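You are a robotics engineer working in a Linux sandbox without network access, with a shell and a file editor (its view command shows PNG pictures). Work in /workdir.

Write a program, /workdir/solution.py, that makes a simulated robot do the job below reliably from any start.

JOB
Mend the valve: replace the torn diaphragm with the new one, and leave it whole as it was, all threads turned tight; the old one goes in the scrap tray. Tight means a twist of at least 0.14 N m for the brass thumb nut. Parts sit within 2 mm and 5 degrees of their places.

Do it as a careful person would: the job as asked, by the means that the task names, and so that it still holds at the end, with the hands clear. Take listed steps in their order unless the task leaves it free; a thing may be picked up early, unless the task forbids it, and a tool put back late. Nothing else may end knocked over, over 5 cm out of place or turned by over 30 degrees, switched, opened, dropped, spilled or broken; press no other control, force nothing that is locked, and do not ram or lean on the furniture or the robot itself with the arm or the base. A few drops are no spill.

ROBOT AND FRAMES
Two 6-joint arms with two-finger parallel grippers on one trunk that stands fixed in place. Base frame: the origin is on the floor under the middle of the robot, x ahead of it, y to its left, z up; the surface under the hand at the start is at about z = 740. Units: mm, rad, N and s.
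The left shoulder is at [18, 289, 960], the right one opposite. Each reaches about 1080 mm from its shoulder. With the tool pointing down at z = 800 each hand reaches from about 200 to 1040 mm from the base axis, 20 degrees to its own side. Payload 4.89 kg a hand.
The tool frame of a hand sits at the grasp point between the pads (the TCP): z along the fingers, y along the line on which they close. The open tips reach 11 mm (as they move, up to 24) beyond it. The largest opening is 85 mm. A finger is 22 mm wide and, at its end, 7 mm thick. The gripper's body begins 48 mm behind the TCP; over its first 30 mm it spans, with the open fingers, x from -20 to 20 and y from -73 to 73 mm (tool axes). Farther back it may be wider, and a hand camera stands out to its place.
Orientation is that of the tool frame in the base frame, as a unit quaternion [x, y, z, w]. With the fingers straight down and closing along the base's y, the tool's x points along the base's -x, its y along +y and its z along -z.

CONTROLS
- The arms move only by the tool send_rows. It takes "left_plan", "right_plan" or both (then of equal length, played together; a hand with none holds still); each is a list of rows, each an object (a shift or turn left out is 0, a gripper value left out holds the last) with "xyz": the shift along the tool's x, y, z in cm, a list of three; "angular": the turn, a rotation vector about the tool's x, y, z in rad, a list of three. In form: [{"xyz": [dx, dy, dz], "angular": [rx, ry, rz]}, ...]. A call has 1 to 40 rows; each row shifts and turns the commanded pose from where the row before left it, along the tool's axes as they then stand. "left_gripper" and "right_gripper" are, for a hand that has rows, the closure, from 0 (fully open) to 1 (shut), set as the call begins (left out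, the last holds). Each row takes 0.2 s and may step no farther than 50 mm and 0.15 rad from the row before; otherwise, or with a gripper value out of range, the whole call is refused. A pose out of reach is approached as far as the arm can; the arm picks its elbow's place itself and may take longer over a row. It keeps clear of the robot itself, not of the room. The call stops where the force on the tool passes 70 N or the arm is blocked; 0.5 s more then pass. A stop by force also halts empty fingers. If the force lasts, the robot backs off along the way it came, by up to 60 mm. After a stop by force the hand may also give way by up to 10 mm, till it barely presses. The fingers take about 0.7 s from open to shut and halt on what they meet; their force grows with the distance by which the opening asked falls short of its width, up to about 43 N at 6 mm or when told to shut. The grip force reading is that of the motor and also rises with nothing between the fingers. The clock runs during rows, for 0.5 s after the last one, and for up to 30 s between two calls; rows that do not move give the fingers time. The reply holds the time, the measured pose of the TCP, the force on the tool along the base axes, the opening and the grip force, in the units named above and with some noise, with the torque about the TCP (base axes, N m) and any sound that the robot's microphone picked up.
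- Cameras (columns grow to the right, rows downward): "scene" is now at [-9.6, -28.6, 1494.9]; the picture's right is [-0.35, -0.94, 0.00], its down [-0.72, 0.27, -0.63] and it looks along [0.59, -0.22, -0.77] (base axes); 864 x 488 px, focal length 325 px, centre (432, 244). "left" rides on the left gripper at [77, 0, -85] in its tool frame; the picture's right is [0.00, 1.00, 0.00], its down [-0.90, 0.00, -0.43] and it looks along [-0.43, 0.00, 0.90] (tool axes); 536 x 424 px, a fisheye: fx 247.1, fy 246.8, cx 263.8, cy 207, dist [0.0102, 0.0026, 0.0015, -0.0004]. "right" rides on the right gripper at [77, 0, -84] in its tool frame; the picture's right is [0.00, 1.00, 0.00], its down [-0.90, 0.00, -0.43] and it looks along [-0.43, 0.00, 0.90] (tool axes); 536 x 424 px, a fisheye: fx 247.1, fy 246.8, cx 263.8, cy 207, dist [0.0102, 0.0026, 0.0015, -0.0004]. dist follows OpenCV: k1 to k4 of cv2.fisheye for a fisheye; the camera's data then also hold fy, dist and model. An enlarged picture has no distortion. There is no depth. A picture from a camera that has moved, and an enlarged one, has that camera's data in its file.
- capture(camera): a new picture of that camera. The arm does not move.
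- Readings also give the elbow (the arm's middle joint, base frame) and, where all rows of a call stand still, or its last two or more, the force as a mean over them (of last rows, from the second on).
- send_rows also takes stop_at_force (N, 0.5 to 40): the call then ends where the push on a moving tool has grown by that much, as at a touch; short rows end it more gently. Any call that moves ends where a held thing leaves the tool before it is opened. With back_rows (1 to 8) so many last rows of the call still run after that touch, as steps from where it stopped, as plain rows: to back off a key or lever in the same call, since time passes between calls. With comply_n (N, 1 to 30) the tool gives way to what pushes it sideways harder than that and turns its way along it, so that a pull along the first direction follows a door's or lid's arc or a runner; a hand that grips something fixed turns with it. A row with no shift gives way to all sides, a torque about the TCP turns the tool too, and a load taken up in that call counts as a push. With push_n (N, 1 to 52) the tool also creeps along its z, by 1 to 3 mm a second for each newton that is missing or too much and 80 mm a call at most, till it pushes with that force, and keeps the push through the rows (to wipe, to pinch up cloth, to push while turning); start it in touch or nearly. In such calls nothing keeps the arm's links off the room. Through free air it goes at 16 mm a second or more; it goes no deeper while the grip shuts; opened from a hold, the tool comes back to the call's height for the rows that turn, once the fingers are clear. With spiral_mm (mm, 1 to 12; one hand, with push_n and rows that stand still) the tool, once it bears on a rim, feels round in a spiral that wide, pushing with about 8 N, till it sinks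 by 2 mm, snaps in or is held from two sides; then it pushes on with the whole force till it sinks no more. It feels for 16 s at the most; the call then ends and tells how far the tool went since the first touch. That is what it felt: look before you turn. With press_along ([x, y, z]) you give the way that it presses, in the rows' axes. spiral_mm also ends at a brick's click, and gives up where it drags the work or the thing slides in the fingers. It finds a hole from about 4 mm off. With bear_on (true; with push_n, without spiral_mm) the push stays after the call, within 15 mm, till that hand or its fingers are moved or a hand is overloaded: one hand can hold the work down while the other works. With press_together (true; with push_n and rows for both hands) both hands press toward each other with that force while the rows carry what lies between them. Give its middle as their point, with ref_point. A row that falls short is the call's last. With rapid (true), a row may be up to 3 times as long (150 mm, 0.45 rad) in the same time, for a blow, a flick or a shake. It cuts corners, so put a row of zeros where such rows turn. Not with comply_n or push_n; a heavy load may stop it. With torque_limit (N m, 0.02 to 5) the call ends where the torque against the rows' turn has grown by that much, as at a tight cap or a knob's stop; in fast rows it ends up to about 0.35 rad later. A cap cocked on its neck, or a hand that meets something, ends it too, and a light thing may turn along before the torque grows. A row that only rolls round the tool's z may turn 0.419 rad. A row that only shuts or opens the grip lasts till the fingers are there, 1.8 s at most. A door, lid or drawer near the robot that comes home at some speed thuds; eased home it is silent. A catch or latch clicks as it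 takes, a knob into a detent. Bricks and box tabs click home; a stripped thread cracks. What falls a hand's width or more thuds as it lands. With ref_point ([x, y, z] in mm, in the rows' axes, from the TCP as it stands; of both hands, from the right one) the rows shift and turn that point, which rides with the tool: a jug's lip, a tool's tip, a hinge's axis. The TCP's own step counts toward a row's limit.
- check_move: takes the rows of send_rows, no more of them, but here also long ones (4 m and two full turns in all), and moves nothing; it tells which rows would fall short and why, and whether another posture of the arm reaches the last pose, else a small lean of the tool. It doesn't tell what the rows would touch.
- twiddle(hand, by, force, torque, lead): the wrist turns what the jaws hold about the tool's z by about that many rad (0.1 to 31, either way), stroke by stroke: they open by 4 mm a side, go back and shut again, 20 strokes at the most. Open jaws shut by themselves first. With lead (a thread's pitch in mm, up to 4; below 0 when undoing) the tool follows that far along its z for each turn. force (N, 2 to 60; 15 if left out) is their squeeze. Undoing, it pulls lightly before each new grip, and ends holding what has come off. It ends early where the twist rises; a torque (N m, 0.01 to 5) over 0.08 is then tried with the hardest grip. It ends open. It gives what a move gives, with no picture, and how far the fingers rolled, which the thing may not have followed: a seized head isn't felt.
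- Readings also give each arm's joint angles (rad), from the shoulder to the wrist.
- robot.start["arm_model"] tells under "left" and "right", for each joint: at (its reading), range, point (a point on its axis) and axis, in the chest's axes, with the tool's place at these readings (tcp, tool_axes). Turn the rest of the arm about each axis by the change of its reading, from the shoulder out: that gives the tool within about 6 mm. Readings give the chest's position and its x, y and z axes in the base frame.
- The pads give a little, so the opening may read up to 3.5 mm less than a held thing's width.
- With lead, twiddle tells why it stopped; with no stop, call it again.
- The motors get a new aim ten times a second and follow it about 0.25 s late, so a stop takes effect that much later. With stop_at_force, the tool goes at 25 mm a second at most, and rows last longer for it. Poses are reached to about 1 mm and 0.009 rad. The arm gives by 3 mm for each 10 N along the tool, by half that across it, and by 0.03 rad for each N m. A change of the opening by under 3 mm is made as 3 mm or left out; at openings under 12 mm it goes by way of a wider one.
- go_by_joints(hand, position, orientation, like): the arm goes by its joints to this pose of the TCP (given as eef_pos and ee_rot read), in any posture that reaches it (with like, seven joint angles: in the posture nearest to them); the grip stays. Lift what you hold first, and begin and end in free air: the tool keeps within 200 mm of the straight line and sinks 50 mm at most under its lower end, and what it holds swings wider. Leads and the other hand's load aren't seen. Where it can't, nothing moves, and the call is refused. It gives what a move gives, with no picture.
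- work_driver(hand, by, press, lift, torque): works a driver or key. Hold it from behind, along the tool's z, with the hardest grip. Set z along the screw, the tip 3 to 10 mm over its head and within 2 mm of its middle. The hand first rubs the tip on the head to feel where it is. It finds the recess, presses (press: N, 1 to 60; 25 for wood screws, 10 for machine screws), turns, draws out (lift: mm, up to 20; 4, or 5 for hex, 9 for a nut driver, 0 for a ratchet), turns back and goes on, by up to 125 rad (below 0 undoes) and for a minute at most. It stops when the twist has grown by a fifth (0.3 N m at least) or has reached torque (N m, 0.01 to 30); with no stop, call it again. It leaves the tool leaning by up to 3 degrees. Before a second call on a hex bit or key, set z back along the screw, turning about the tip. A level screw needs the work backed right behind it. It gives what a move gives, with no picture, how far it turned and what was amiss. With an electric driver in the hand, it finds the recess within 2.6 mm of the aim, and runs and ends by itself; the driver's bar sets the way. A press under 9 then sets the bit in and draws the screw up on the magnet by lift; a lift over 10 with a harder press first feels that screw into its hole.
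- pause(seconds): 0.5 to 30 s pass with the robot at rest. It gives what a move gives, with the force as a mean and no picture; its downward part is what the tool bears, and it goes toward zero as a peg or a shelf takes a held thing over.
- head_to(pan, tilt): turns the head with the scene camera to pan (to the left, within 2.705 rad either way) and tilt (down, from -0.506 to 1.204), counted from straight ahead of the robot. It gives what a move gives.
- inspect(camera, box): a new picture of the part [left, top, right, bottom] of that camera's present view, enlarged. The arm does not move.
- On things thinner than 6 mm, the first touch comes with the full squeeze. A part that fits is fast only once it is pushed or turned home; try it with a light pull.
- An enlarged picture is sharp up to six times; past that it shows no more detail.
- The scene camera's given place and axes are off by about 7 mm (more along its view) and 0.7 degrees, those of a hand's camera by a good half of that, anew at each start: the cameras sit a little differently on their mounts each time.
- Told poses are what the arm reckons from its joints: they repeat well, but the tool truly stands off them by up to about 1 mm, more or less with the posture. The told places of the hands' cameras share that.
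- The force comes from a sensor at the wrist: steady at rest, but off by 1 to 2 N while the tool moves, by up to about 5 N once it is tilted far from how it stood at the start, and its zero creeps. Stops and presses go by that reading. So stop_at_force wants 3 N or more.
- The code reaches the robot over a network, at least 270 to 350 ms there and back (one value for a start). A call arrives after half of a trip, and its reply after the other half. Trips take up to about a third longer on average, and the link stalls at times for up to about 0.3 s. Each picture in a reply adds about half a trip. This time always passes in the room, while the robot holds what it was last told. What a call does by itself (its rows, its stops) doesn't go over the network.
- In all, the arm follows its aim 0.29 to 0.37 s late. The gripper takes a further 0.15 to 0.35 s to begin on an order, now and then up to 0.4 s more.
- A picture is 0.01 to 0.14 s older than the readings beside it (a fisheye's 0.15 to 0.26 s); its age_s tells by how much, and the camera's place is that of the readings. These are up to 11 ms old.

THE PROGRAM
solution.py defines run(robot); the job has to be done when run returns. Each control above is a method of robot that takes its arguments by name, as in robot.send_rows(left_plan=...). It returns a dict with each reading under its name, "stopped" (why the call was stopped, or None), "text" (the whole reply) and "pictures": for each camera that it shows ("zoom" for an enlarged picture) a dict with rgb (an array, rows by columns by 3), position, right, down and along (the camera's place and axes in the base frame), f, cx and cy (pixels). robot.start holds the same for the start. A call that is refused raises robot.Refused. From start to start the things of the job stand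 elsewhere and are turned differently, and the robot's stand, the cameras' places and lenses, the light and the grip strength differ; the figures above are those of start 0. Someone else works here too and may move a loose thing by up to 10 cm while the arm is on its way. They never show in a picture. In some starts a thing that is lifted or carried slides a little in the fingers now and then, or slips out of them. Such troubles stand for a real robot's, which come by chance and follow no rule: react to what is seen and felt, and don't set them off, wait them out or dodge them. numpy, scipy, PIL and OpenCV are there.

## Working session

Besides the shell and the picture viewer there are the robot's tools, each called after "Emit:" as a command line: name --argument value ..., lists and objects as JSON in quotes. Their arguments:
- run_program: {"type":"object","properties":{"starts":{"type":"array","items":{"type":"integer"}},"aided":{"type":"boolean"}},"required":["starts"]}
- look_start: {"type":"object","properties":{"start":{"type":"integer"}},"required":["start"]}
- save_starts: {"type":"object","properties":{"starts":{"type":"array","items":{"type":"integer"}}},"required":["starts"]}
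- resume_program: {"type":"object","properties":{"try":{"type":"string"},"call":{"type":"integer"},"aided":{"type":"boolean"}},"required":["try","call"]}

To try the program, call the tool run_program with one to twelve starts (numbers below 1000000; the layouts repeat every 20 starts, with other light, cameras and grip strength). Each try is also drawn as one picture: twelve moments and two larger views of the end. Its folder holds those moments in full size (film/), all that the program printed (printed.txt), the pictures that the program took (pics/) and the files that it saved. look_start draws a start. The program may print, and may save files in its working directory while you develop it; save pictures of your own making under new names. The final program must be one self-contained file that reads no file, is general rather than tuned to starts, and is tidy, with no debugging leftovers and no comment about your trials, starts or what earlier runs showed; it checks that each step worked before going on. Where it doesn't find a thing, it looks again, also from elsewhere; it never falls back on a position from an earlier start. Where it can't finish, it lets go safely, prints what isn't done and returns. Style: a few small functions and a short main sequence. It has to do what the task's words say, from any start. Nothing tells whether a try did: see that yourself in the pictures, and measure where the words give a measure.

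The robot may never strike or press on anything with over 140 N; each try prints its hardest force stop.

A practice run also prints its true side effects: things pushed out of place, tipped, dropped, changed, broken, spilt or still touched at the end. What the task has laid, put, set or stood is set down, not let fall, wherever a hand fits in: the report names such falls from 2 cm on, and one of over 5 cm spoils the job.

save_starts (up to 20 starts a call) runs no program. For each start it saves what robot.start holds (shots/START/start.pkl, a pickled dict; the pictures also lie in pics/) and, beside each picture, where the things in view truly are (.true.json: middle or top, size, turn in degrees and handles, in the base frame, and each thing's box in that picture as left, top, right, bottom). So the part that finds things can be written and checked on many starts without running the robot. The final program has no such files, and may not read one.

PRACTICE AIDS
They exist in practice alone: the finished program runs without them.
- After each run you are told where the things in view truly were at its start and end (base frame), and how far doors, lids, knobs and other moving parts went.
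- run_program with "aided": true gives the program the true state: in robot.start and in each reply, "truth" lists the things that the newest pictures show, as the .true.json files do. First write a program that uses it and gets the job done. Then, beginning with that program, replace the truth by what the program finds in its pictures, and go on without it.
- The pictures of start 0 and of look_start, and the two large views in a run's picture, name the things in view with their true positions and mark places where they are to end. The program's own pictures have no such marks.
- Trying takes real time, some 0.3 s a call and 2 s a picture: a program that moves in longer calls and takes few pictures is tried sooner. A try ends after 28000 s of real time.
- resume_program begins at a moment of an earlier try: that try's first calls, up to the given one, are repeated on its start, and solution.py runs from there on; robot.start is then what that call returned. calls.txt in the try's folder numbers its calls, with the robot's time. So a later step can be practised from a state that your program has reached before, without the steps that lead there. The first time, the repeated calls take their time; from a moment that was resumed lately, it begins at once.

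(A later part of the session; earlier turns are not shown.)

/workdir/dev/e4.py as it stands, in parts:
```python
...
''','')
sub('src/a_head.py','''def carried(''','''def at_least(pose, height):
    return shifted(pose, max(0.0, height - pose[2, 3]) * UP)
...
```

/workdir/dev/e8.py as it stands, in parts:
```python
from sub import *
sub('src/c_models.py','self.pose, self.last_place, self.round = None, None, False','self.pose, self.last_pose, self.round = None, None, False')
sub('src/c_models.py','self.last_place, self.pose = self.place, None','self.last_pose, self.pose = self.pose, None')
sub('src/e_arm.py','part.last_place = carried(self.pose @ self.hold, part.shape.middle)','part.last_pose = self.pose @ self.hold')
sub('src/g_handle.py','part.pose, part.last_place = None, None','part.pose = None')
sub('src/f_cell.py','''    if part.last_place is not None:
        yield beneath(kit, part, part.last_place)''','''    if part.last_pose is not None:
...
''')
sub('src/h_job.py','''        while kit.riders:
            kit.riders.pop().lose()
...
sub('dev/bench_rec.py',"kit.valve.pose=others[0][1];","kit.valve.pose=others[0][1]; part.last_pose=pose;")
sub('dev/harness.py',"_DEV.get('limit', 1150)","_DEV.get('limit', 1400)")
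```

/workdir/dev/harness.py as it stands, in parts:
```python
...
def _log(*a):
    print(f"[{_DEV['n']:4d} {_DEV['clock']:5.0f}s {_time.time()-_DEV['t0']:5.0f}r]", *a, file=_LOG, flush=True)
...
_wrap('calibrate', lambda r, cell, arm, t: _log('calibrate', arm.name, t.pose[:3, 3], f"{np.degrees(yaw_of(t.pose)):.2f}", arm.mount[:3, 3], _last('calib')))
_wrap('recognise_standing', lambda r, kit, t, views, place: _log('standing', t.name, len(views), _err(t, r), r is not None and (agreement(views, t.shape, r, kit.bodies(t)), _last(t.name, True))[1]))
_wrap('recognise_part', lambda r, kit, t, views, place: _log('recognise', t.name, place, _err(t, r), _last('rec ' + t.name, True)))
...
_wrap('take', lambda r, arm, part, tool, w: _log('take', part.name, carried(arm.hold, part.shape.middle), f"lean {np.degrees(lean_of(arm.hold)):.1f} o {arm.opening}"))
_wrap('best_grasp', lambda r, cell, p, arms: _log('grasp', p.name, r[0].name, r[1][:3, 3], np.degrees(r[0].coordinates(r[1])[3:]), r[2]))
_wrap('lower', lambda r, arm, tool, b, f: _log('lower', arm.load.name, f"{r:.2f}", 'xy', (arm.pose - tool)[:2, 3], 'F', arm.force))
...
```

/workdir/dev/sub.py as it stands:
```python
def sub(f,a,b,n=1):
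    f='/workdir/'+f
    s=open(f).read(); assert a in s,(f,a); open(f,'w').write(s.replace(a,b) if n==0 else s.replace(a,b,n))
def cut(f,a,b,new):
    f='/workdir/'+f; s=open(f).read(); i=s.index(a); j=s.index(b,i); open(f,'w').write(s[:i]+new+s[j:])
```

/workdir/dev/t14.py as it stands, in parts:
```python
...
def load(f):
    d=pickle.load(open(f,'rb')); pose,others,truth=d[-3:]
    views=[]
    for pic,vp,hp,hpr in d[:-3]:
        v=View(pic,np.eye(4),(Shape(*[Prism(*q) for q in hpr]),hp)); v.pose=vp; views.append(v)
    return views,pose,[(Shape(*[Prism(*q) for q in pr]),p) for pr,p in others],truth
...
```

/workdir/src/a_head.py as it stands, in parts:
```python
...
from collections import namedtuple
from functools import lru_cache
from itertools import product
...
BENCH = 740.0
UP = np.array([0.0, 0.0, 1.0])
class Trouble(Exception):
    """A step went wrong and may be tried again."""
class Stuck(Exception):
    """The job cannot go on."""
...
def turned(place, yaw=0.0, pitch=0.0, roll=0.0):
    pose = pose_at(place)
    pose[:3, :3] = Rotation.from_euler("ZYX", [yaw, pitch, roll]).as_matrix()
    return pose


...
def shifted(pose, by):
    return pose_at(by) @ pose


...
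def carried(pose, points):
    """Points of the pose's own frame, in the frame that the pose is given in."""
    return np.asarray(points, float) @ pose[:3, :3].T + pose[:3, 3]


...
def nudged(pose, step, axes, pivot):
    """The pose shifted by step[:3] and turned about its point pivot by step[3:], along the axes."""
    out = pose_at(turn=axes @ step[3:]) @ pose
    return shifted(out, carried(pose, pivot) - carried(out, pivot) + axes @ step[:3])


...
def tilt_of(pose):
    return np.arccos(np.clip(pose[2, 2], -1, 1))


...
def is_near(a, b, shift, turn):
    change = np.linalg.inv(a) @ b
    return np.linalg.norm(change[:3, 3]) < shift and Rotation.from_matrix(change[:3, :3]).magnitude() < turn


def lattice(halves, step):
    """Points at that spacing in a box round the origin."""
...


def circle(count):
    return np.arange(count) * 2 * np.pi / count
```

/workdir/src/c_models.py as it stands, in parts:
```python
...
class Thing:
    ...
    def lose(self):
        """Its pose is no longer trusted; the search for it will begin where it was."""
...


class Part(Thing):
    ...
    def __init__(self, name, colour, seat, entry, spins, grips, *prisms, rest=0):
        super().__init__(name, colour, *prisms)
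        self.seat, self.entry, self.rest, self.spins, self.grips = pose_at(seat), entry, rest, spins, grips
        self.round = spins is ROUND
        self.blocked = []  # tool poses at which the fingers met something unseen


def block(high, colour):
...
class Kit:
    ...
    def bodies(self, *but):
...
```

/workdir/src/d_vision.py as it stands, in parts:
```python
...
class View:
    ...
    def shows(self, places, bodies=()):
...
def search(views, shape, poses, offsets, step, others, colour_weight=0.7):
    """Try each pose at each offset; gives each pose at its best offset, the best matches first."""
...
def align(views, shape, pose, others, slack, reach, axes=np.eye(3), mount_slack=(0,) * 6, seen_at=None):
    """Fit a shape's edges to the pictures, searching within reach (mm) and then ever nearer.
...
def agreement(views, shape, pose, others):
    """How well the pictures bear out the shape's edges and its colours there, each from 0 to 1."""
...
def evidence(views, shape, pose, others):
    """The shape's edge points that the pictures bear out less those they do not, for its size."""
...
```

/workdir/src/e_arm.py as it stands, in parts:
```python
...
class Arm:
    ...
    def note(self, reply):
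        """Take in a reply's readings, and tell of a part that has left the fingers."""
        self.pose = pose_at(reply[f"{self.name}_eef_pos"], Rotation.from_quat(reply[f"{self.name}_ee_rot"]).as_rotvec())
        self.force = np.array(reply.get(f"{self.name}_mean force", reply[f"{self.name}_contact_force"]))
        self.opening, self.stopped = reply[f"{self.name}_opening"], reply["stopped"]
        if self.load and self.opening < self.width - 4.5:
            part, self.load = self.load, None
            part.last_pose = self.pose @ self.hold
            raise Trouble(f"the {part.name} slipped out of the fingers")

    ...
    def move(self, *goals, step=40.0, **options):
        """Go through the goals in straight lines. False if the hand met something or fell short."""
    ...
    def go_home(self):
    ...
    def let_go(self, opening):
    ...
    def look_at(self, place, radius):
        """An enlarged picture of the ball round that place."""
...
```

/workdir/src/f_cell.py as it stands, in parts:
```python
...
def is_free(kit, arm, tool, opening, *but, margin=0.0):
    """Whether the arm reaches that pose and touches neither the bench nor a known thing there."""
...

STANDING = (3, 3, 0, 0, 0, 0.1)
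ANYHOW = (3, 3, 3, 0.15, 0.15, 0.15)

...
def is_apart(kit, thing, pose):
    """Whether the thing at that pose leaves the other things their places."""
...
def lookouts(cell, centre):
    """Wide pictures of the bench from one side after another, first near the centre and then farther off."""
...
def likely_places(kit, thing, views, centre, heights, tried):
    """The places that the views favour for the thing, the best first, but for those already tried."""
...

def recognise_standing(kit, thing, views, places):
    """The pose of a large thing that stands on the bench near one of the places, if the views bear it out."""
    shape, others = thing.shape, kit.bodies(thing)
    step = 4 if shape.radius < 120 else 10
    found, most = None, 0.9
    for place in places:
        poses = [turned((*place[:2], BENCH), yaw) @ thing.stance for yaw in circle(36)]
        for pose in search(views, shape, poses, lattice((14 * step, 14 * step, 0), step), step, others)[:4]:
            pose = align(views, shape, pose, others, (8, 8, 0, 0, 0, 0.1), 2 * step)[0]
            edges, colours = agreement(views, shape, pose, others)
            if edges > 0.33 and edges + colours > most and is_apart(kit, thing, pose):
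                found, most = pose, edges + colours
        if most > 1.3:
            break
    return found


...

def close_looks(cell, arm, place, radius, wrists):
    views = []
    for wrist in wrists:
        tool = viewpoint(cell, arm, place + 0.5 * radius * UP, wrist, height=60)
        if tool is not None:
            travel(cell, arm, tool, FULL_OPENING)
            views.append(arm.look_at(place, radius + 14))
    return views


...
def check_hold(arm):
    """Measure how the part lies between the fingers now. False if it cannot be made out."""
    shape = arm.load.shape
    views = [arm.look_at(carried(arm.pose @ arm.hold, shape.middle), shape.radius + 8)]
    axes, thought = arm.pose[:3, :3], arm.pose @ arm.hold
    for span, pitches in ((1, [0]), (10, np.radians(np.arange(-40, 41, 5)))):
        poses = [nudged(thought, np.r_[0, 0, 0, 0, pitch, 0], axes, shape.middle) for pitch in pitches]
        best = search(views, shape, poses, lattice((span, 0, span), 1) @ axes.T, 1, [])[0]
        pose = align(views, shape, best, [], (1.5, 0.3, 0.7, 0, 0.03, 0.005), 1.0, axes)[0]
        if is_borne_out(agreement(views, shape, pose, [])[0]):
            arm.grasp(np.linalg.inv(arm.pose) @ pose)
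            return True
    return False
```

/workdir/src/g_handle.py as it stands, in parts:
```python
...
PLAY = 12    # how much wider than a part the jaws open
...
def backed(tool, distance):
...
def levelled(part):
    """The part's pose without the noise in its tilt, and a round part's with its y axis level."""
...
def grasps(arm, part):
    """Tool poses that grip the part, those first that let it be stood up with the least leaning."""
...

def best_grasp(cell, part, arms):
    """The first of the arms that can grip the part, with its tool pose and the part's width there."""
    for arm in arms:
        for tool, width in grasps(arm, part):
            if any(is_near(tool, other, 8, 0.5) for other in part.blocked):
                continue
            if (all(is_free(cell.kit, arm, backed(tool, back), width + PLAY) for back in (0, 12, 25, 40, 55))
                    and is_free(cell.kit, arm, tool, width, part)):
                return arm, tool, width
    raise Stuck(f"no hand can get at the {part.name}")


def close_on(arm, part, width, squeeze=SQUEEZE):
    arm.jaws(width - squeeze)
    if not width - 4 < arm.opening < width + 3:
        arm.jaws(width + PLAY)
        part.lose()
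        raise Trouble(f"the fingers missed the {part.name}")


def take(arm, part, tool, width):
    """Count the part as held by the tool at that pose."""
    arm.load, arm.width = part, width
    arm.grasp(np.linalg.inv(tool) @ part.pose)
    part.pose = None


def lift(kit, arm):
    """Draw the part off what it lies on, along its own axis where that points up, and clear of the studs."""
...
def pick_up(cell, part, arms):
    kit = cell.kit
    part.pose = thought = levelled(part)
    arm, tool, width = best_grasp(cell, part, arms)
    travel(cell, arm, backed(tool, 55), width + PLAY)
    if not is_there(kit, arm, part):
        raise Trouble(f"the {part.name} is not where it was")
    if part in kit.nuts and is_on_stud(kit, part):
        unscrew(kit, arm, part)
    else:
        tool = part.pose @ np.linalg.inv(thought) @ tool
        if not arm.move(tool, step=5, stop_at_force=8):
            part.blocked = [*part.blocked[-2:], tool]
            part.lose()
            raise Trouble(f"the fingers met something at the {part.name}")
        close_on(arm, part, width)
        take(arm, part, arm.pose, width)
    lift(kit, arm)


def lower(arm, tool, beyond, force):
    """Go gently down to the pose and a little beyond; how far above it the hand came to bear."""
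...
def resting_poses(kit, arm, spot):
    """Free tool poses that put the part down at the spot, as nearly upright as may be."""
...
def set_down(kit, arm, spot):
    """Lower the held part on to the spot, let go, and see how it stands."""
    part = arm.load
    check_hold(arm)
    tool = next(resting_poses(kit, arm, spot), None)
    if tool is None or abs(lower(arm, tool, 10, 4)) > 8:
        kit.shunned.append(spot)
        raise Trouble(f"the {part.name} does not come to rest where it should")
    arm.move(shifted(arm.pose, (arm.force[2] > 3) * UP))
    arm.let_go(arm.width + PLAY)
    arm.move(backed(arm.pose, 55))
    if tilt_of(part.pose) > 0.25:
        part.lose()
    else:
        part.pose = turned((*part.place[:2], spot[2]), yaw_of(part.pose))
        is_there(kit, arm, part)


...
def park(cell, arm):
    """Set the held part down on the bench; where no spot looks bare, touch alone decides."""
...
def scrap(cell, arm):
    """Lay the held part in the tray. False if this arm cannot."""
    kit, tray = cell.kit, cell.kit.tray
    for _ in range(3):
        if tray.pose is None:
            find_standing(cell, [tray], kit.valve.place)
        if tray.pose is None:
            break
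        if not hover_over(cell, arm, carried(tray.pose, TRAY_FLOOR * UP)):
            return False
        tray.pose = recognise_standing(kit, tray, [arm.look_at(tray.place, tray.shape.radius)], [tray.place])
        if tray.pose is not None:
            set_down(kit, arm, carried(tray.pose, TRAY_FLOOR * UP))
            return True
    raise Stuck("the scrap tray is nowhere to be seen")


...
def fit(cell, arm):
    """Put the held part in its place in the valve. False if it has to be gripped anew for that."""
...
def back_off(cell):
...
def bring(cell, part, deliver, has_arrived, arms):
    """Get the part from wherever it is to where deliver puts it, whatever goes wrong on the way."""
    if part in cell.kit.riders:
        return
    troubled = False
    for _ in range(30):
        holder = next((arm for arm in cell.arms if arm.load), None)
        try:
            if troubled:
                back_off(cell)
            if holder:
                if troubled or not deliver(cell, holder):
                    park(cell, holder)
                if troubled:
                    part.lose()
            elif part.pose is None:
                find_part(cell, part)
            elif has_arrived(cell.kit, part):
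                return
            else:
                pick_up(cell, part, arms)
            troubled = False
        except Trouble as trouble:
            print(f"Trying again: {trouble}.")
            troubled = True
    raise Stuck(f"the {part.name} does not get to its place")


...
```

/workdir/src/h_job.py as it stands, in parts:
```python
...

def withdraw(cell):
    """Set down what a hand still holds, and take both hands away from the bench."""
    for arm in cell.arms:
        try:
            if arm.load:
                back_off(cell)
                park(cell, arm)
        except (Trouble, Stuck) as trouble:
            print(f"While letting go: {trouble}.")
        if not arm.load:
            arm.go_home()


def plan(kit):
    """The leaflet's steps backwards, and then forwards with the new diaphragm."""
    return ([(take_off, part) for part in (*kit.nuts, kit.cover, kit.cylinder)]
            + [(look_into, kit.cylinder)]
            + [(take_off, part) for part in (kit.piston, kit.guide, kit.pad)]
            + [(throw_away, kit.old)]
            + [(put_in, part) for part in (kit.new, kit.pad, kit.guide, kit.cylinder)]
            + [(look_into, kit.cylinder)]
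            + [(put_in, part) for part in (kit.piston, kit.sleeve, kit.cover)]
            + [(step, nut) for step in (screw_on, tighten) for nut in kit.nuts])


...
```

```bash
cd /workdir/dev && for n in valve "scrap tray" "piston rest"; do echo "== $n"; (python3 t15.py 0 4 "$n" > /tmp/a0 &  python3 t15.py 1 4 "$n" > /tmp/a1; wait); sort /tmp/a0 /tmp/a1 | cut -c5-100 | head -36; done
```

```text
== valve
start140 2 good 1/0 e0.69 c0.53 ev0.067 | bad 0/0 e0.31 c0.18 ev-0.076 | 2/0 e0.34 c0.13 ev-0.07
start141 2 good 1/0 e0.66 c0.74 ev0.082 | bad 0/3 e0.31 c0.11 ev-0.061 | 0/3 e0.31 c0.11 ev-0.06
start144 2 good 1/3 e0.75 c0.58 ev0.122 | bad 2/1 e0.32 c0.33 ev-0.080 | 2/1 e0.32 c0.33 ev-0.08
start145 2 good 1/2 e0.80 c0.67 ev0.134 | bad 0/3 e0.36 c0.23 ev-0.062 | 0/1 e0.36 c0.24 ev-0.06
start148 2 good 1/0 e0.76 c0.83 ev0.126 | bad 0/3 e0.25 c0.22 ev-0.120 | 0/0 e0.27 c0.22 ev-0.12
start149 2 good 1/1 e0.64 c0.58 ev0.064 | bad 2/2 e0.41 c0.49 ev-0.038 | 2/3 e0.42 c0.52 ev-0.04
start152 2 good 1/2 e0.56 c0.60 ev0.026 | bad 1/3 e0.52 c0.60 ev0.010 | 1/3 e0.52 c0.60 ev0.010
start153 2 good 1/2 e0.81 c0.62 ev0.151 | bad 0/0 e0.29 c0.26 ev-0.099 | 0/0 e0.29 c0.26 ev-0.09
start156 2 good 1/3 e0.66 c0.51 ev0.078 | bad 2/0 e0.47 c0.26 ev-0.017 | 2/0 e0.47 c0.26 ev-0.01
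start157 2 good 1/2 e0.78 c0.59 ev0.137 | bad 2/2 e0.45 c0.25 ev-0.019 | 2/2 e0.45 c0.25 ev-0.01
start160 2 good 1/2 e0.81 c0.71 ev0.114 | bad 2/3 e0.40 c0.09 ev-0.051 | 2/3 e0.40 c0.09 ev-0.05
start161 2 good 1/0 e0.79 c0.81 ev0.145 | bad 2/0 e0.51 c0.40 ev0.002 | 2/0 e0.51 c0.40 ev0.002
start164 2 good 1/0 e0.77 c0.79 ev0.132 | bad 2/3 e0.41 c0.29 ev-0.046 | 2/3 e0.41 c0.29 ev-0.04
start165 2 good 1/0 e0.64 c0.68 ev0.062 | bad 2/3 e0.48 c0.41 ev-0.010 | 2/3 e0.48 c0.41 ev-0.01
start168 2 good 1/3 e0.78 c0.83 ev0.135 | bad 0/1 e0.23 c0.26 ev-0.125 | 0/3 e0.23 c0.26 ev-0.13
start169 2 good 1/0 e0.60 c0.66 ev0.046 | bad 1/1 e0.56 c0.67 ev0.029 | 1/1 e0.56 c0.67 ev0.029
start172 2 good 1/2 e0.61 c0.68 ev0.048 | bad 2/2 e0.42 c0.29 ev-0.032 | 2/2 e0.42 c0.29 ev-0.03
start173 2 good 1/3 e0.65 c0.67 ev0.071 | bad 2/3 e0.44 c0.22 ev-0.024 | 2/3 e0.44 c0.22 ev-0.02
== scrap tray
start140 1 good 0/0 e0.82 c0.86 ev0.157 | bad 0/2 e0.57 c0.77 ev0.035 | 0/2 e0.57 c0.77 ev0.035
start140 2 good 0/3 e0.67 c0.68 ev0.088 | bad None | None
start142 1 good 0/0 e0.64 c0.80 ev0.073 | bad 0/3 e0.59 c0.72 ev0.036 | 0/3 e0.59 c0.72 ev0.036
start142 2 good 0/3 e0.76 c0.64 ev0.142 | bad None | None
start144 1 good 0/0 e0.76 c0.83 ev0.131 | bad 0/3 e0.62 c0.74 ev0.048 | 0/3 e0.62 c0.74 ev0.048
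start144 2 good 0/1 e0.70 c0.66 ev0.110 | bad None | None
start146 1 good 0/0 e0.71 c0.83 ev0.108 | bad 0/2 e0.57 c0.73 ev0.036 | 0/2 e0.57 c0.73 ev0.036
start146 2 good 0/2 e0.79 c0.80 ev0.166 | bad 1/2 e0.45 c0.78 ev-0.032 | 1/2 e0.45 c0.78 ev-0.03
start148 1 good 0/0 e0.59 c0.64 ev0.046 | bad None | None
start148 2 good 0/0 e0.74 c0.81 ev0.150 | bad 1/3 e0.49 c0.77 ev-0.006 | 1/3 e0.49 c0.77 ev-0.00
start150 1 good 0/0 e0.95 c0.82 ev0.216 | bad 0/2 e0.57 c0.75 ev0.035 | 0/2 e0.57 c0.75 ev0.035
start150 2 good 0/2 e0.77 c0.77 ev0.152 | bad None | None
start152 1 good 0/0 e0.93 c0.82 ev0.218 | bad 0/2 e0.56 c0.75 ev0.028 | 0/2 e0.56 c0.75 ev0.028
start152 2 good 0/2 e0.79 c0.76 ev0.187 | bad 1/2 e0.50 c0.76 ev-0.001 | 1/2 e0.50 c0.76 ev-0.00
start154 1 good 0/0 e0.75 c0.81 ev0.122 | bad 0/2 e0.56 c0.73 ev0.028 | 0/2 e0.56 c0.73 ev0.028
start154 2 good 0/0 e0.75 c0.79 ev0.145 | bad None | None
start156 1 good 0/0 e0.87 c0.84 ev0.189 | bad 0/2 e0.58 c0.77 ev0.037 | 0/2 e0.58 c0.77 ev0.037
start156 2 good 0/0 e0.76 c0.78 ev0.147 | bad None | None
start158 1 good 0/0 e0.72 c0.82 ev0.112 | bad 0/2 e0.58 c0.75 ev0.038 | 0/2 e0.58 c0.75 ev0.038
start158 2 good 0/2 e0.80 c0.78 ev0.175 | bad 1/1 e0.48 c0.76 ev-0.012 | 1/1 e0.48 c0.76 ev-0.01
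start160 1 good 0/0 e0.91 c0.77 ev0.196 | bad 0/2 e0.56 c0.76 ev0.029 | 0/3 e0.56 c0.70 ev0.029
start160 2 good 0/0 e0.76 c0.72 ev0.148 | bad None | None
start162 1 good 0/0 e0.80 c0.84 ev0.147 | bad 0/2 e0.57 c0.75 ev0.033 | 0/2 e0.57 c0.75 ev0.033
start162 2 good 0/0 e0.77 c0.75 ev0.150 | bad None | None
start164 1 good 0/0 e0.73 c0.82 ev0.112 | bad 0/2 e0.56 c0.73 ev0.030 | 0/2 e0.56 c0.73 ev0.030
start164 2 good 1/2 e0.77 c0.73 ev0.148 | bad None | None
start166 1 good 0/0 e0.93 c0.81 ev0.203 | bad 0/2 e0.60 c0.77 ev0.047 | 0/2 e0.60 c0.77 ev0.047
start166 2 good 0/2 e0.75 c0.74 ev0.153 | bad None | None
start168 1 good 0/0 e0.66 c0.84 ev0.082 | bad 0/2 e0.55 c0.78 ev0.027 | 0/2 e0.55 c0.78 ev0.027
start168 2 good 0/0 e0.81 c0.78 ev0.195 | bad None | None
start170 1 good 0/0 e0.91 c0.82 ev0.205 | bad None | None
start171 2 good 0/2 e0.76 c0.76 ev0.165 | bad 1/0 e0.43 c0.72 ev-0.047 | 1/0 e0.43 c0.72 ev-0.04
start173 1 good 0/0 e0.71 c0.83 ev0.101 | bad 0/2 e0.63 c0.73 ev0.052 | 0/2 e0.63 c0.73 ev0.052
start173 2 good 1/0 e0.76 c0.77 ev0.161 | bad None | None
start175 1 good 0/0 e0.67 c0.83 ev0.083 | bad 0/2 e0.56 c0.80 ev0.030 | 0/2 e0.56 c0.80 ev0.030
start175 2 good 0/0 e0.78 c0.75 ev0.156 | bad 1/1 e0.43 c0.74 ev-0.038 | 1/0 e0.43 c0.76 ev-0.03
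== piston rest
start140 2 good 0/2 e0.98 c0.98 ev0.364 | bad None | None
start141 2 good 0/2 e0.94 c0.99 ev0.343 | bad 1/0 e0.75 c0.19 ev0.057 | 1/0 e0.75 c0.19 ev0.057
start144 2 good 0/0 e0.95 c0.96 ev0.336 | bad None | None
start145 2 good 0/0 e0.99 c0.95 ev0.369 | bad None | None
start148 2 good 0/2 e0.92 c0.97 ev0.312 | bad None | None
start149 2 good 0/0 e0.94 c0.99 ev0.325 | bad 1/3 e0.73 c0.22 ev0.105 | 2/2 e0.79 c0.28 ev0.092
start153 2 good 0/2 e0.96 c0.93 ev0.343 | bad None | None
start154 2 good 0/0 e0.96 c0.97 ev0.343 | bad 1/3 e0.75 c0.13 ev0.060 | 1/2 e0.75 c0.16 ev0.060
start157 2 good 0/0 e0.96 c0.97 ev0.344 | bad None | None
start158 2 good 0/2 e0.98 c0.98 ev0.357 | bad None | None
start161 2 good 0/0 e0.98 c0.99 ev0.352 | bad 1/0 e0.76 c0.08 ev0.057 | 1/0 e0.76 c0.08 ev0.057
start162 2 good 0/0 e0.96 c0.94 ev0.349 | bad None | None
start165 2 good 0/0 e0.93 c0.99 ev0.317 | bad None | None
start166 2 good 0/1 e1.00 c0.97 ev0.368 | bad None | None
start170 2 good 0/0 e0.96 c0.94 ev0.357 | bad None | None
start171 2 good 0/0 e0.90 c0.99 ev0.174 | bad 0/2 e0.80 c0.98 ev0.112 | 0/2 e0.80 c0.98 ev0.112
start175 2 good 0/0 e0.97 c0.97 ev0.347 | bad None | None
```

```bash
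cd /workdir/dev && python3 - <<'EOF'
from sub import *
cut('src/f_cell.py','def recognise_standing(','def close_looks','''def recognise_standing(kit, thing, views, places, least):
    """The pose of a large thing that stands on the bench near one of the places, if so much of its edges shows."""
    shape, others = thing.shape, kit.bodies(thing)
    step = 4 if shape.radius < 120 else 10
    fits = []
    for place in places:
        poses = [turned((*place[:2], BENCH), yaw) @ thing.stance for yaw in circle(36)]
        for pose in search(views, shape, poses, lattice((14 * step, 14 * step, 0), step), step, others)[:4]:
            pose = align(views, shape, pose, others, (8, 8, 0, 0, 0, 0.1), 2 * step)[0]
            edges, colours = agreement(views, shape, pose, others)
            if colours > 0.4 and is_apart(kit, thing, pose):
                fits.append((evidence(views, shape, pose, others), edges, pose))
    _, edges, pose = max(fits, key=lambda fit: fit[0], default=(0, 0, None))
    return pose if edges > least else None


def find_standing(cell, things, centre):
    """Find large things that stand on the bench, looking from ever more sides."""
    views = []
    for view in lookouts(cell, centre):
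        views.append(view)
        for thing in things:
            if thing.pose is None and len(views) > 1:
                places = likely_places(cell.kit, thing, views, centre, [thing.stance[2, 3] + 10], [])
                thing.pose = recognise_standing(cell.kit, thing, views, places, 0.82 - 0.06 * len(views))
        if all(thing.pose is not None for thing in things):
            return


''')
sub('src/g_handle.py','tray.shape.radius)], [tray.place])','tray.shape.radius)], [tray.place], 0.45)')
sub('src/f_cell.py','''STANDING = (3, 3, 0, 0, 0, 0.1)
''','')
cut('src/f_cell.py','''    shape = arm.load.shape
    views = [arm.look_at(carried(arm.pose @ arm.hold''','''        pose = align(views, shape, best, [], (1.5, 0.3''','''    shape, swings = arm.load.shape, np.radians(np.arange(-40, 41, 5))
    for span, step, pitches in ((1, 1, [0]), (10, 1, swings), (26, 2, swings)):
        views = [arm.look_at(carried(arm.pose @ arm.hold, shape.middle), shape.radius + 7 + span)]
        axes, thought = arm.pose[:3, :3], arm.pose @ arm.hold
        poses = [nudged(thought, np.r_[0, 0, 0, 0, pitch, 0], axes, shape.middle) for pitch in pitches]
        best = search(views, shape, poses, lattice((span, 0, span), step) @ axes.T, step, [])[0]
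''')
sub('src/f_cell.py','(1.5, 0.3, 0.7, 0, 0.03, 0.005), 1.0, axes)','(1.5, 0.3, 0.7, 0, 0.03, 0.005), step, axes)')
cut('src/g_handle.py','''    part = arm.load
    check_hold(arm)''','''    arm.move(shifted(arm.pose, (arm.force''','''    part, is_measured = arm.load, check_hold(arm)
    tool = next(resting_poses(kit, arm, spot), None)
    height = np.inf if tool is None else lower(arm, tool, 10, 4)
    if not -8 < height < (8 if is_measured else 45):
        kit.shunned.append(spot)
        raise Trouble(f"the {part.name} does not come to rest where it should")
''')
sub('src/g_handle.py','''    if tilt_of(part.pose) > 0.25:
        part.lose()''','''    if tilt_of(part.pose) > 0.25 or height > 8:
        part.lose()''')
sub('src/c_models.py','''        self.blocked = []  # tool poses at which the fingers met something unseen
''','''        self.blocked = []    # tool poses at which the fingers met something unseen
        self.fallen = False  # whether it came to where it lies by a fall
''')
sub('src/e_arm.py','part.last_pose = self.pose @ self.hold\n','part.last_pose, part.fallen = self.pose @ self.hold, True\n')
sub('src/g_handle.py','''    part.pose = None


def lift''','''    part.pose, part.fallen = None, False


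def lift''')
cut('src/g_handle.py','def best_grasp(','def close_on','''def best_grasp(cell, part, arms):
    """The first of the arms that can grip the part, with its tool pose and the part's width there; else None."""
    part.pose = levelled(part)
    for arm in arms:
        for tool, width in grasps(arm, part):
            if any(is_near(tool, other, 8, 0.5) for other in part.blocked):
                continue
            if (all(is_free(cell.kit, arm, backed(tool, back), width + PLAY) for back in (0, 12, 25, 40, 55))
                    and is_free(cell.kit, arm, tool, width, part)):
                return arm, tool, width
    return None


''')
sub('src/g_handle.py','''    kit = cell.kit
    part.pose = thought = levelled(part)
    arm, tool, width = best_grasp(cell, part, arms)
''','''    grasp = best_grasp(cell, part, arms)
    if grasp is None:
        raise Stuck(f"no hand can get at the {part.name}")
    (arm, tool, width), kit, thought = grasp, cell.kit, part.pose
''')
sub('src/g_handle.py','''    """Get the part from wherever it is to where deliver puts it, whatever goes wrong on the way."""
''','''    """Get the part from wherever it is to where deliver puts it, whatever goes wrong on the way.

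    One that has fallen into its last place is taken up and laid there properly.
    """
''')
sub('src/g_handle.py','''            elif has_arrived(cell.kit, part):
                return
            else:
                pick_up(cell, part, arms)
''','''            elif not has_arrived(cell.kit, part) or (part.fallen and deliver is not park and best_grasp(cell, part, arms)):
                pick_up(cell, part, arms)
            else:
                return
''')
cut('src/h_job.py','def withdraw(','def plan','''def withdraw(cell):
    """Set down what a hand still holds, and take both hands away from the bench."""
    for arm in cell.arms:
        with suppress(Trouble, Stuck):
            if arm.load:
                back_off(cell)
                park(cell, arm)
        with suppress(Trouble):
            if arm.load:
                arm.move(shifted(arm.pose, (BENCH - arm.pose[2, 3]) * UP), step=4, stop_at_force=4)
                arm.let_go(arm.width + PLAY)
        arm.go_home()


''')
sub('src/a_head.py','from functools','from contextlib import suppress\nfrom functools')
sub('dev/harness.py',"lambda r, kit, t, views, place: _log('standing'","lambda r, kit, t, views, place, least: _log('standing'")
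sub('dev/harness.py',"lambda r, cell, p, arms: _log('grasp'","lambda r, cell, p, arms: r and _log('grasp'")
EOF
cd .. && ./build.sh dev/harness.py
```

```text
1647 solution.py
```

Emit:
run_program --starts '[176,177,178,179,180,181,182,183,184,185,186,191]' --aided true

```text
start 176: the program ran to its end; ended at 1401 s after 616 calls; force stops 0; side effects: none; picture: runs/035_start176/film.png
truly, at the start (base frame, mm): new diaphragm middle [543.0, 153.0, 747.0], turned -70.0 degrees; guide plate middle [620.0, 0.0, 816.0], turned -90.0 degrees; air cylinder middle [620.0, -6.0, 837.0], turned -90.0 degrees; valve cover middle [620.0, 0.0, 862.0], turned -90.0 degrees; brass thumb nut middle [601.0, 19.0, 879.0], turned -90.0 degrees; brass thumb nut middle [639.0, -19.0, 879.0], turned -90.0 degrees; scrap top [670.0, -300.0, 744.0], turned -90.0 degrees; scrap tray middle [670.0, -300.0, 757.0], turned -90.0 degrees; leaflet middle [895.0, 92.0, 873.0], turned -99.0 degrees
truly, at the end (base frame, mm): guide plate middle [620.0, -1.0, 816.0], turned -90.0 degrees; air cylinder middle [621.0, -5.0, 837.0], turned -90.0 degrees; valve cover middle [619.0, -1.0, 862.0], turned -90.0 degrees; brass thumb nut middle [601.0, 19.0, 879.0], turned 78.0 degrees; brass thumb nut middle [639.0, -19.0, 879.0], turned 75.0 degrees; torn diaphragm middle [670.0, -300.0, 751.0], turned -90.0 degrees; scrap top [670.0, -300.0, 744.0], turned -90.0 degrees
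The valve is mended.

start 177: the program ran to its end; ended at 1673 s after 719 calls; force stops 0; side effects: none; picture: runs/035_start177/film.png
truly, at the start (base frame, mm): new diaphragm middle [735.0, -40.0, 747.0], turned -40.0 degrees; guide plate middle [620.0, 0.0, 816.0], turned -90.0 degrees; air cylinder middle [620.0, -6.0, 837.0], turned -90.0 degrees; valve cover middle [620.0, 0.0, 862.0], turned -90.0 degrees; brass thumb nut middle [601.0, 19.0, 879.0], turned -90.0 degrees; brass thumb nut middle [639.0, -19.0, 879.0], turned -90.0 degrees; scrap top [670.0, -300.0, 744.0], turned -90.0 degrees; scrap tray middle [670.0, -300.0, 757.0], turned -90.0 degrees
truly, at the end (base frame, mm): guide plate middle [620.0, -1.0, 816.0], turned -90.0 degrees; air cylinder middle [621.0, -5.0, 837.0], turned -90.0 degrees; valve cover middle [620.0, -1.0, 862.0], turned -90.0 degrees; brass thumb nut middle [601.0, 19.0, 879.0], turned 72.0 degrees; brass thumb nut middle [639.0, -19.0, 879.0], turned 73.0 degrees; torn diaphragm middle [670.0, -299.0, 751.0], turned -90.0 degrees; scrap top [670.0, -300.0, 744.0], turned -90.0 degrees
The valve is mended.

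start 178: the program ran to its end; ended at 1495 s after 652 calls; force stops 0; side effects: none; picture: runs/035_start178/film.png
truly, at the start (base frame, mm): new diaphragm middle [647.0, 279.0, 747.0], turned 115.0 degrees; guide plate middle [720.0, 100.0, 816.0], turned -90.0 degrees; air cylinder middle [720.0, 94.0, 837.0], turned -90.0 degrees; valve cover middle [720.0, 100.0, 862.0], turned -90.0 degrees; brass thumb nut middle [701.0, 119.0, 879.0], turned -90.0 degrees; brass thumb nut middle [739.0, 81.0, 879.0], turned -90.0 degrees; scrap top [770.0, -200.0, 744.0], turned -90.0 degrees; scrap tray middle [770.0, -200.0, 757.0], turned -90.0 degrees
truly, at the end (base frame, mm): guide plate middle [720.0, 99.0, 816.0], turned -90.0 degrees; air cylinder middle [721.0, 95.0, 837.0], turned -90.0 degrees; valve cover middle [720.0, 99.0, 862.0], turned -90.0 degrees; brass thumb nut middle [701.0, 119.0, 879.0], turned 80.0 degrees; brass thumb nut middle [739.0, 81.0, 879.0], turned 48.0 degrees; torn diaphragm middle [769.0, -200.0, 751.0], turned -90.0 degrees; scrap top [770.0, -200.0, 744.0], turned -90.0 degrees
The valve is mended.

start 179: the program ran to its end; ended at 1565 s after 670 calls; force stops 0; side effects: none; picture: runs/035_start179/film.png
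truly, at the start (base frame, mm): new diaphragm middle [483.0, -54.0, 747.0], turned -87.0 degrees; guide plate middle [620.0, 0.0, 816.0], turned -90.0 degrees; air cylinder middle [620.0, -6.0, 837.0], turned -90.0 degrees; valve cover middle [620.0, 0.0, 862.0], turned -90.0 degrees; brass thumb nut middle [601.0, 19.0, 879.0], turned -90.0 degrees; brass thumb nut middle [639.0, -19.0, 879.0], turned -90.0 degrees; scrap top [670.0, -300.0, 744.0], turned -90.0 degrees; scrap tray middle [670.0, -300.0, 757.0], turned -90.0 degrees
truly, at the end (base frame, mm): guide plate middle [620.0, -1.0, 816.0], turned -90.0 degrees; air cylinder middle [621.0, -5.0, 837.0], turned -90.0 degrees; valve cover middle [620.0, 0.0, 862.0], turned -90.0 degrees; brass thumb nut middle [601.0, 19.0, 879.0], turned 69.0 degrees; brass thumb nut middle [639.0, -19.0, 879.0], turned 75.0 degrees; torn diaphragm middle [669.0, -301.0, 751.0], turned -90.0 degrees; scrap top [670.0, -300.0, 744.0], turned -90.0 degrees
The valve is mended.

start 180: the program ran to its end; ended at 1220 s after 609 calls; force stops 0; side effects: none; picture: runs/035_start180/film.png
truly, at the start (base frame, mm): new diaphragm middle [648.0, 34.0, 747.0], turned 39.0 degrees; guide plate middle [570.0, -50.0, 816.0], turned -90.0 degrees; air cylinder middle [570.0, -56.0, 837.0], turned -90.0 degrees; valve cover middle [570.0, -50.0, 862.0], turned -90.0 degrees; brass thumb nut middle [551.0, -31.0, 879.0], turned -90.0 degrees; brass thumb nut middle [589.0, -69.0, 879.0], turned -90.0 degrees; scrap top [620.0, -350.0, 744.0], turned -90.0 degrees; scrap tray middle [620.0, -350.0, 757.0], turned -90.0 degrees; leaflet middle [826.0, -26.0, 873.0], turned -98.0 degrees
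truly, at the end (base frame, mm): guide plate middle [570.0, -51.0, 816.0], turned -90.0 degrees; air cylinder middle [570.0, -55.0, 837.0], turned -90.0 degrees; valve cover middle [570.0, -51.0, 862.0], turned -90.0 degrees; brass thumb nut middle [551.0, -31.0, 879.0], turned 64.0 degrees; brass thumb nut middle [589.0, -69.0, 879.0], turned 60.0 degrees; torn diaphragm middle [619.0, -349.0, 751.0], turned -90.0 degrees; scrap top [620.0, -350.0, 744.0], turned -90.0 degrees
The valve is mended.

start 181: the program ran to its end; ended at 1558 s after 667 calls; force stops 0; side effects: none; picture: runs/035_start181/film.png
truly, at the start (base frame, mm): new diaphragm middle [673.0, 139.0, 747.0], turned 79.0 degrees; guide plate middle [770.0, 50.0, 816.0], turned -90.0 degrees; air cylinder middle [770.0, 44.0, 837.0], turned -90.0 degrees; valve cover middle [770.0, 50.0, 862.0], turned -90.0 degrees; brass thumb nut middle [751.0, 69.0, 879.0], turned -90.0 degrees; brass thumb nut middle [789.0, 31.0, 879.0], turned -90.0 degrees; scrap top [820.0, -250.0, 744.0], turned -90.0 degrees
truly, at the end (base frame, mm): guide plate middle [770.0, 50.0, 816.0], turned -90.0 degrees; air cylinder middle [770.0, 44.0, 837.0], turned -90.0 degrees; valve cover middle [770.0, 49.0, 862.0], turned -90.0 degrees; brass thumb nut middle [751.0, 69.0, 879.0], turned 93.0 degrees; brass thumb nut middle [789.0, 31.0, 879.0], turned 105.0 degrees; torn diaphragm middle [820.0, -250.0, 751.0], turned -90.0 degrees; scrap top [820.0, -250.0, 744.0], turned -90.0 degrees
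The valve is mended.

start 182: the program ran to its end; ended at 1228 s after 602 calls; force stops 0; side effects: none; picture: runs/035_start182/film.png
truly, at the start (base frame, mm): new diaphragm middle [530.0, 147.0, 747.0], turned 53.0 degrees; guide plate middle [620.0, -50.0, 816.0], turned -90.0 degrees; air cylinder middle [620.0, -56.0, 837.0], turned -90.0 degrees; valve cover middle [620.0, -50.0, 862.0], turned -90.0 degrees; brass thumb nut middle [601.0, -31.0, 879.0], turned -90.0 degrees; brass thumb nut middle [639.0, -69.0, 879.0], turned -90.0 degrees; scrap top [670.0, -350.0, 744.0], turned -90.0 degrees; scrap tray middle [670.0, -350.0, 757.0], turned -90.0 degrees
truly, at the end (base frame, mm): guide plate middle [620.0, -50.0, 816.0], turned -90.0 degrees; air cylinder middle [621.0, -55.0, 837.0], turned -90.0 degrees; valve cover middle [621.0, -50.0, 862.0], turned -90.0 degrees; brass thumb nut middle [601.0, -31.0, 879.0], turned 61.0 degrees; brass thumb nut middle [639.0, -69.0, 879.0], turned 65.0 degrees; torn diaphragm middle [669.0, -351.0, 751.0], turned -90.0 degrees; scrap top [670.0, -350.0, 744.0], turned -90.0 degrees
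The valve is mended.

start 183: the program ran to its end; ended at 1606 s after 678 calls; force stops 0; side effects: none; picture: runs/035_start183/film.png
truly, at the start (base frame, mm): new diaphragm middle [639.0, 114.0, 747.0], turned -178.0 degrees; guide plate middle [670.0, 0.0, 816.0], turned -90.0 degrees; air cylinder middle [670.0, -6.0, 837.0], turned -90.0 degrees; valve cover middle [670.0, 0.0, 862.0], turned -90.0 degrees; brass thumb nut middle [651.0, 19.0, 879.0], turned -90.0 degrees; brass thumb nut middle [689.0, -19.0, 879.0], turned -90.0 degrees; scrap top [720.0, -300.0, 744.0], turned -90.0 degrees; scrap tray middle [720.0, -300.0, 757.0], turned -90.0 degrees
truly, at the end (base frame, mm): guide plate middle [670.0, 0.0, 816.0], turned -90.0 degrees; air cylinder middle [669.0, -5.0, 837.0], turned -90.0 degrees; valve cover middle [669.0, 0.0, 862.0], turned -90.0 degrees; brass thumb nut middle [651.0, 19.0, 879.0], turned 41.0 degrees; brass thumb nut middle [689.0, -19.0, 879.0], turned 48.0 degrees; torn diaphragm middle [719.0, -301.0, 751.0], turned -90.0 degrees; scrap top [720.0, -300.0, 744.0], turned -90.0 degrees
The valve is mended.

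start 184: the program ran to its end; ended at 1412 s after 636 calls; force stops 0; side effects: none; picture: runs/035_start184/film.png
truly, at the start (base frame, mm): new diaphragm middle [713.0, -16.0, 747.0], turned -118.0 degrees; guide plate middle [620.0, -50.0, 816.0], turned -90.0 degrees; air cylinder middle [620.0, -56.0, 837.0], turned -90.0 degrees; valve cover middle [620.0, -50.0, 862.0], turned -90.0 degrees; brass thumb nut middle [601.0, -31.0, 879.0], turned -90.0 degrees; brass thumb nut middle [639.0, -69.0, 879.0], turned -90.0 degrees; scrap top [670.0, -350.0, 744.0], turned -90.0 degrees; leaflet middle [862.0, 45.0, 873.0], turned -91.0 degrees
truly, at the end (base frame, mm): guide plate middle [620.0, -50.0, 816.0], turned -90.0 degrees; air cylinder middle [621.0, -56.0, 837.0], turned -90.0 degrees; valve cover middle [620.0, -51.0, 862.0], turned -90.0 degrees; brass thumb nut middle [601.0, -31.0, 879.0], turned 60.0 degrees; brass thumb nut middle [639.0, -69.0, 879.0], turned 65.0 degrees; torn diaphragm middle [670.0, -350.0, 751.0], turned -90.0 degrees; scrap top [670.0, -350.0, 744.0], turned -90.0 degrees
The valve is mended.

start 185: the program ran to its end; ended at 1425 s after 615 calls; force stops 0; side effects: none; picture: runs/035_start185/film.png
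truly, at the start (base frame, mm): new diaphragm middle [672.0, 147.0, 747.0], turned -167.0 degrees; guide plate middle [670.0, 0.0, 816.0], turned -90.0 degrees; air cylinder middle [670.0, -6.0, 837.0], turned -90.0 degrees; valve cover middle [670.0, 0.0, 862.0], turned -90.0 degrees; brass thumb nut middle [651.0, 19.0, 879.0], turned -90.0 degrees; brass thumb nut middle [689.0, -19.0, 879.0], turned -90.0 degrees; scrap top [720.0, -300.0, 744.0], turned -90.0 degrees; scrap tray middle [720.0, -300.0, 757.0], turned -90.0 degrees
truly, at the end (base frame, mm): guide plate middle [670.0, 0.0, 816.0], turned -90.0 degrees; air cylinder middle [670.0, -6.0, 837.0], turned -90.0 degrees; valve cover middle [670.0, 0.0, 862.0], turned -90.0 degrees; brass thumb nut middle [651.0, 19.0, 879.0], turned 69.0 degrees; brass thumb nut middle [689.0, -19.0, 879.0], turned 79.0 degrees; torn diaphragm middle [719.0, -300.0, 751.0], turned -90.0 degrees; scrap top [720.0, -300.0, 744.0], turned -90.0 degrees
The valve is mended.

start 186: the program ran to its end; ended at 1491 s after 621 calls; force stops 0; side effects: none; picture: runs/035_start186/film.png
truly, at the start (base frame, mm): new diaphragm middle [561.0, 128.0, 747.0], turned -44.0 degrees; guide plate middle [670.0, 100.0, 816.0], turned -90.0 degrees; air cylinder middle [670.0, 94.0, 837.0], turned -90.0 degrees; valve cover middle [670.0, 100.0, 862.0], turned -90.0 degrees; brass thumb nut middle [651.0, 119.0, 879.0], turned -90.0 degrees; brass thumb nut middle [689.0, 81.0, 879.0], turned -90.0 degrees; scrap top [720.0, -200.0, 744.0], turned -90.0 degrees; scrap tray middle [720.0, -200.0, 757.0], turned -90.0 degrees
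truly, at the end (base frame, mm): guide plate middle [670.0, 101.0, 816.0], turned -90.0 degrees; air cylinder middle [671.0, 95.0, 837.0], turned -90.0 degrees; valve cover middle [670.0, 99.0, 862.0], turned -90.0 degrees; brass thumb nut middle [651.0, 119.0, 879.0], turned 81.0 degrees; brass thumb nut middle [689.0, 81.0, 879.0], turned 80.0 degrees; torn diaphragm middle [720.0, -200.0, 751.0], turned -90.0 degrees; scrap top [721.0, -200.0, 744.0], turned -90.0 degrees
The valve is mended.

start 191: the program ran to its end; ended at 1426 s after 614 calls; force stops 0; side effects: none; picture: runs/035_start191/film.png
truly, at the start (base frame, mm): new diaphragm middle [654.0, 279.0, 747.0], turned 37.0 degrees; guide plate middle [670.0, 150.0, 816.0], turned -90.0 degrees; air cylinder middle [670.0, 144.0, 837.0], turned -90.0 degrees; valve cover middle [670.0, 150.0, 862.0], turned -90.0 degrees; brass thumb nut middle [651.0, 169.0, 879.0], turned -90.0 degrees; brass thumb nut middle [689.0, 131.0, 879.0], turned -90.0 degrees; scrap top [720.0, -150.0, 744.0], turned -90.0 degrees; scrap tray middle [720.0, -150.0, 757.0], turned -90.0 degrees
truly, at the end (base frame, mm): guide plate middle [670.0, 149.0, 816.0], turned -90.0 degrees; air cylinder middle [670.0, 145.0, 837.0], turned -90.0 degrees; valve cover middle [671.0, 150.0, 862.0], turned -90.0 degrees; brass thumb nut middle [651.0, 169.0, 879.0], turned 86.0 degrees; brass thumb nut middle [689.0, 131.0, 879.0], turned 37.0 degrees; torn diaphragm middle [720.0, -149.0, 751.0], turned -90.0 degrees; scrap top [720.0, -150.0, 744.0], turned -90.0 degrees
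The valve is mended.
```

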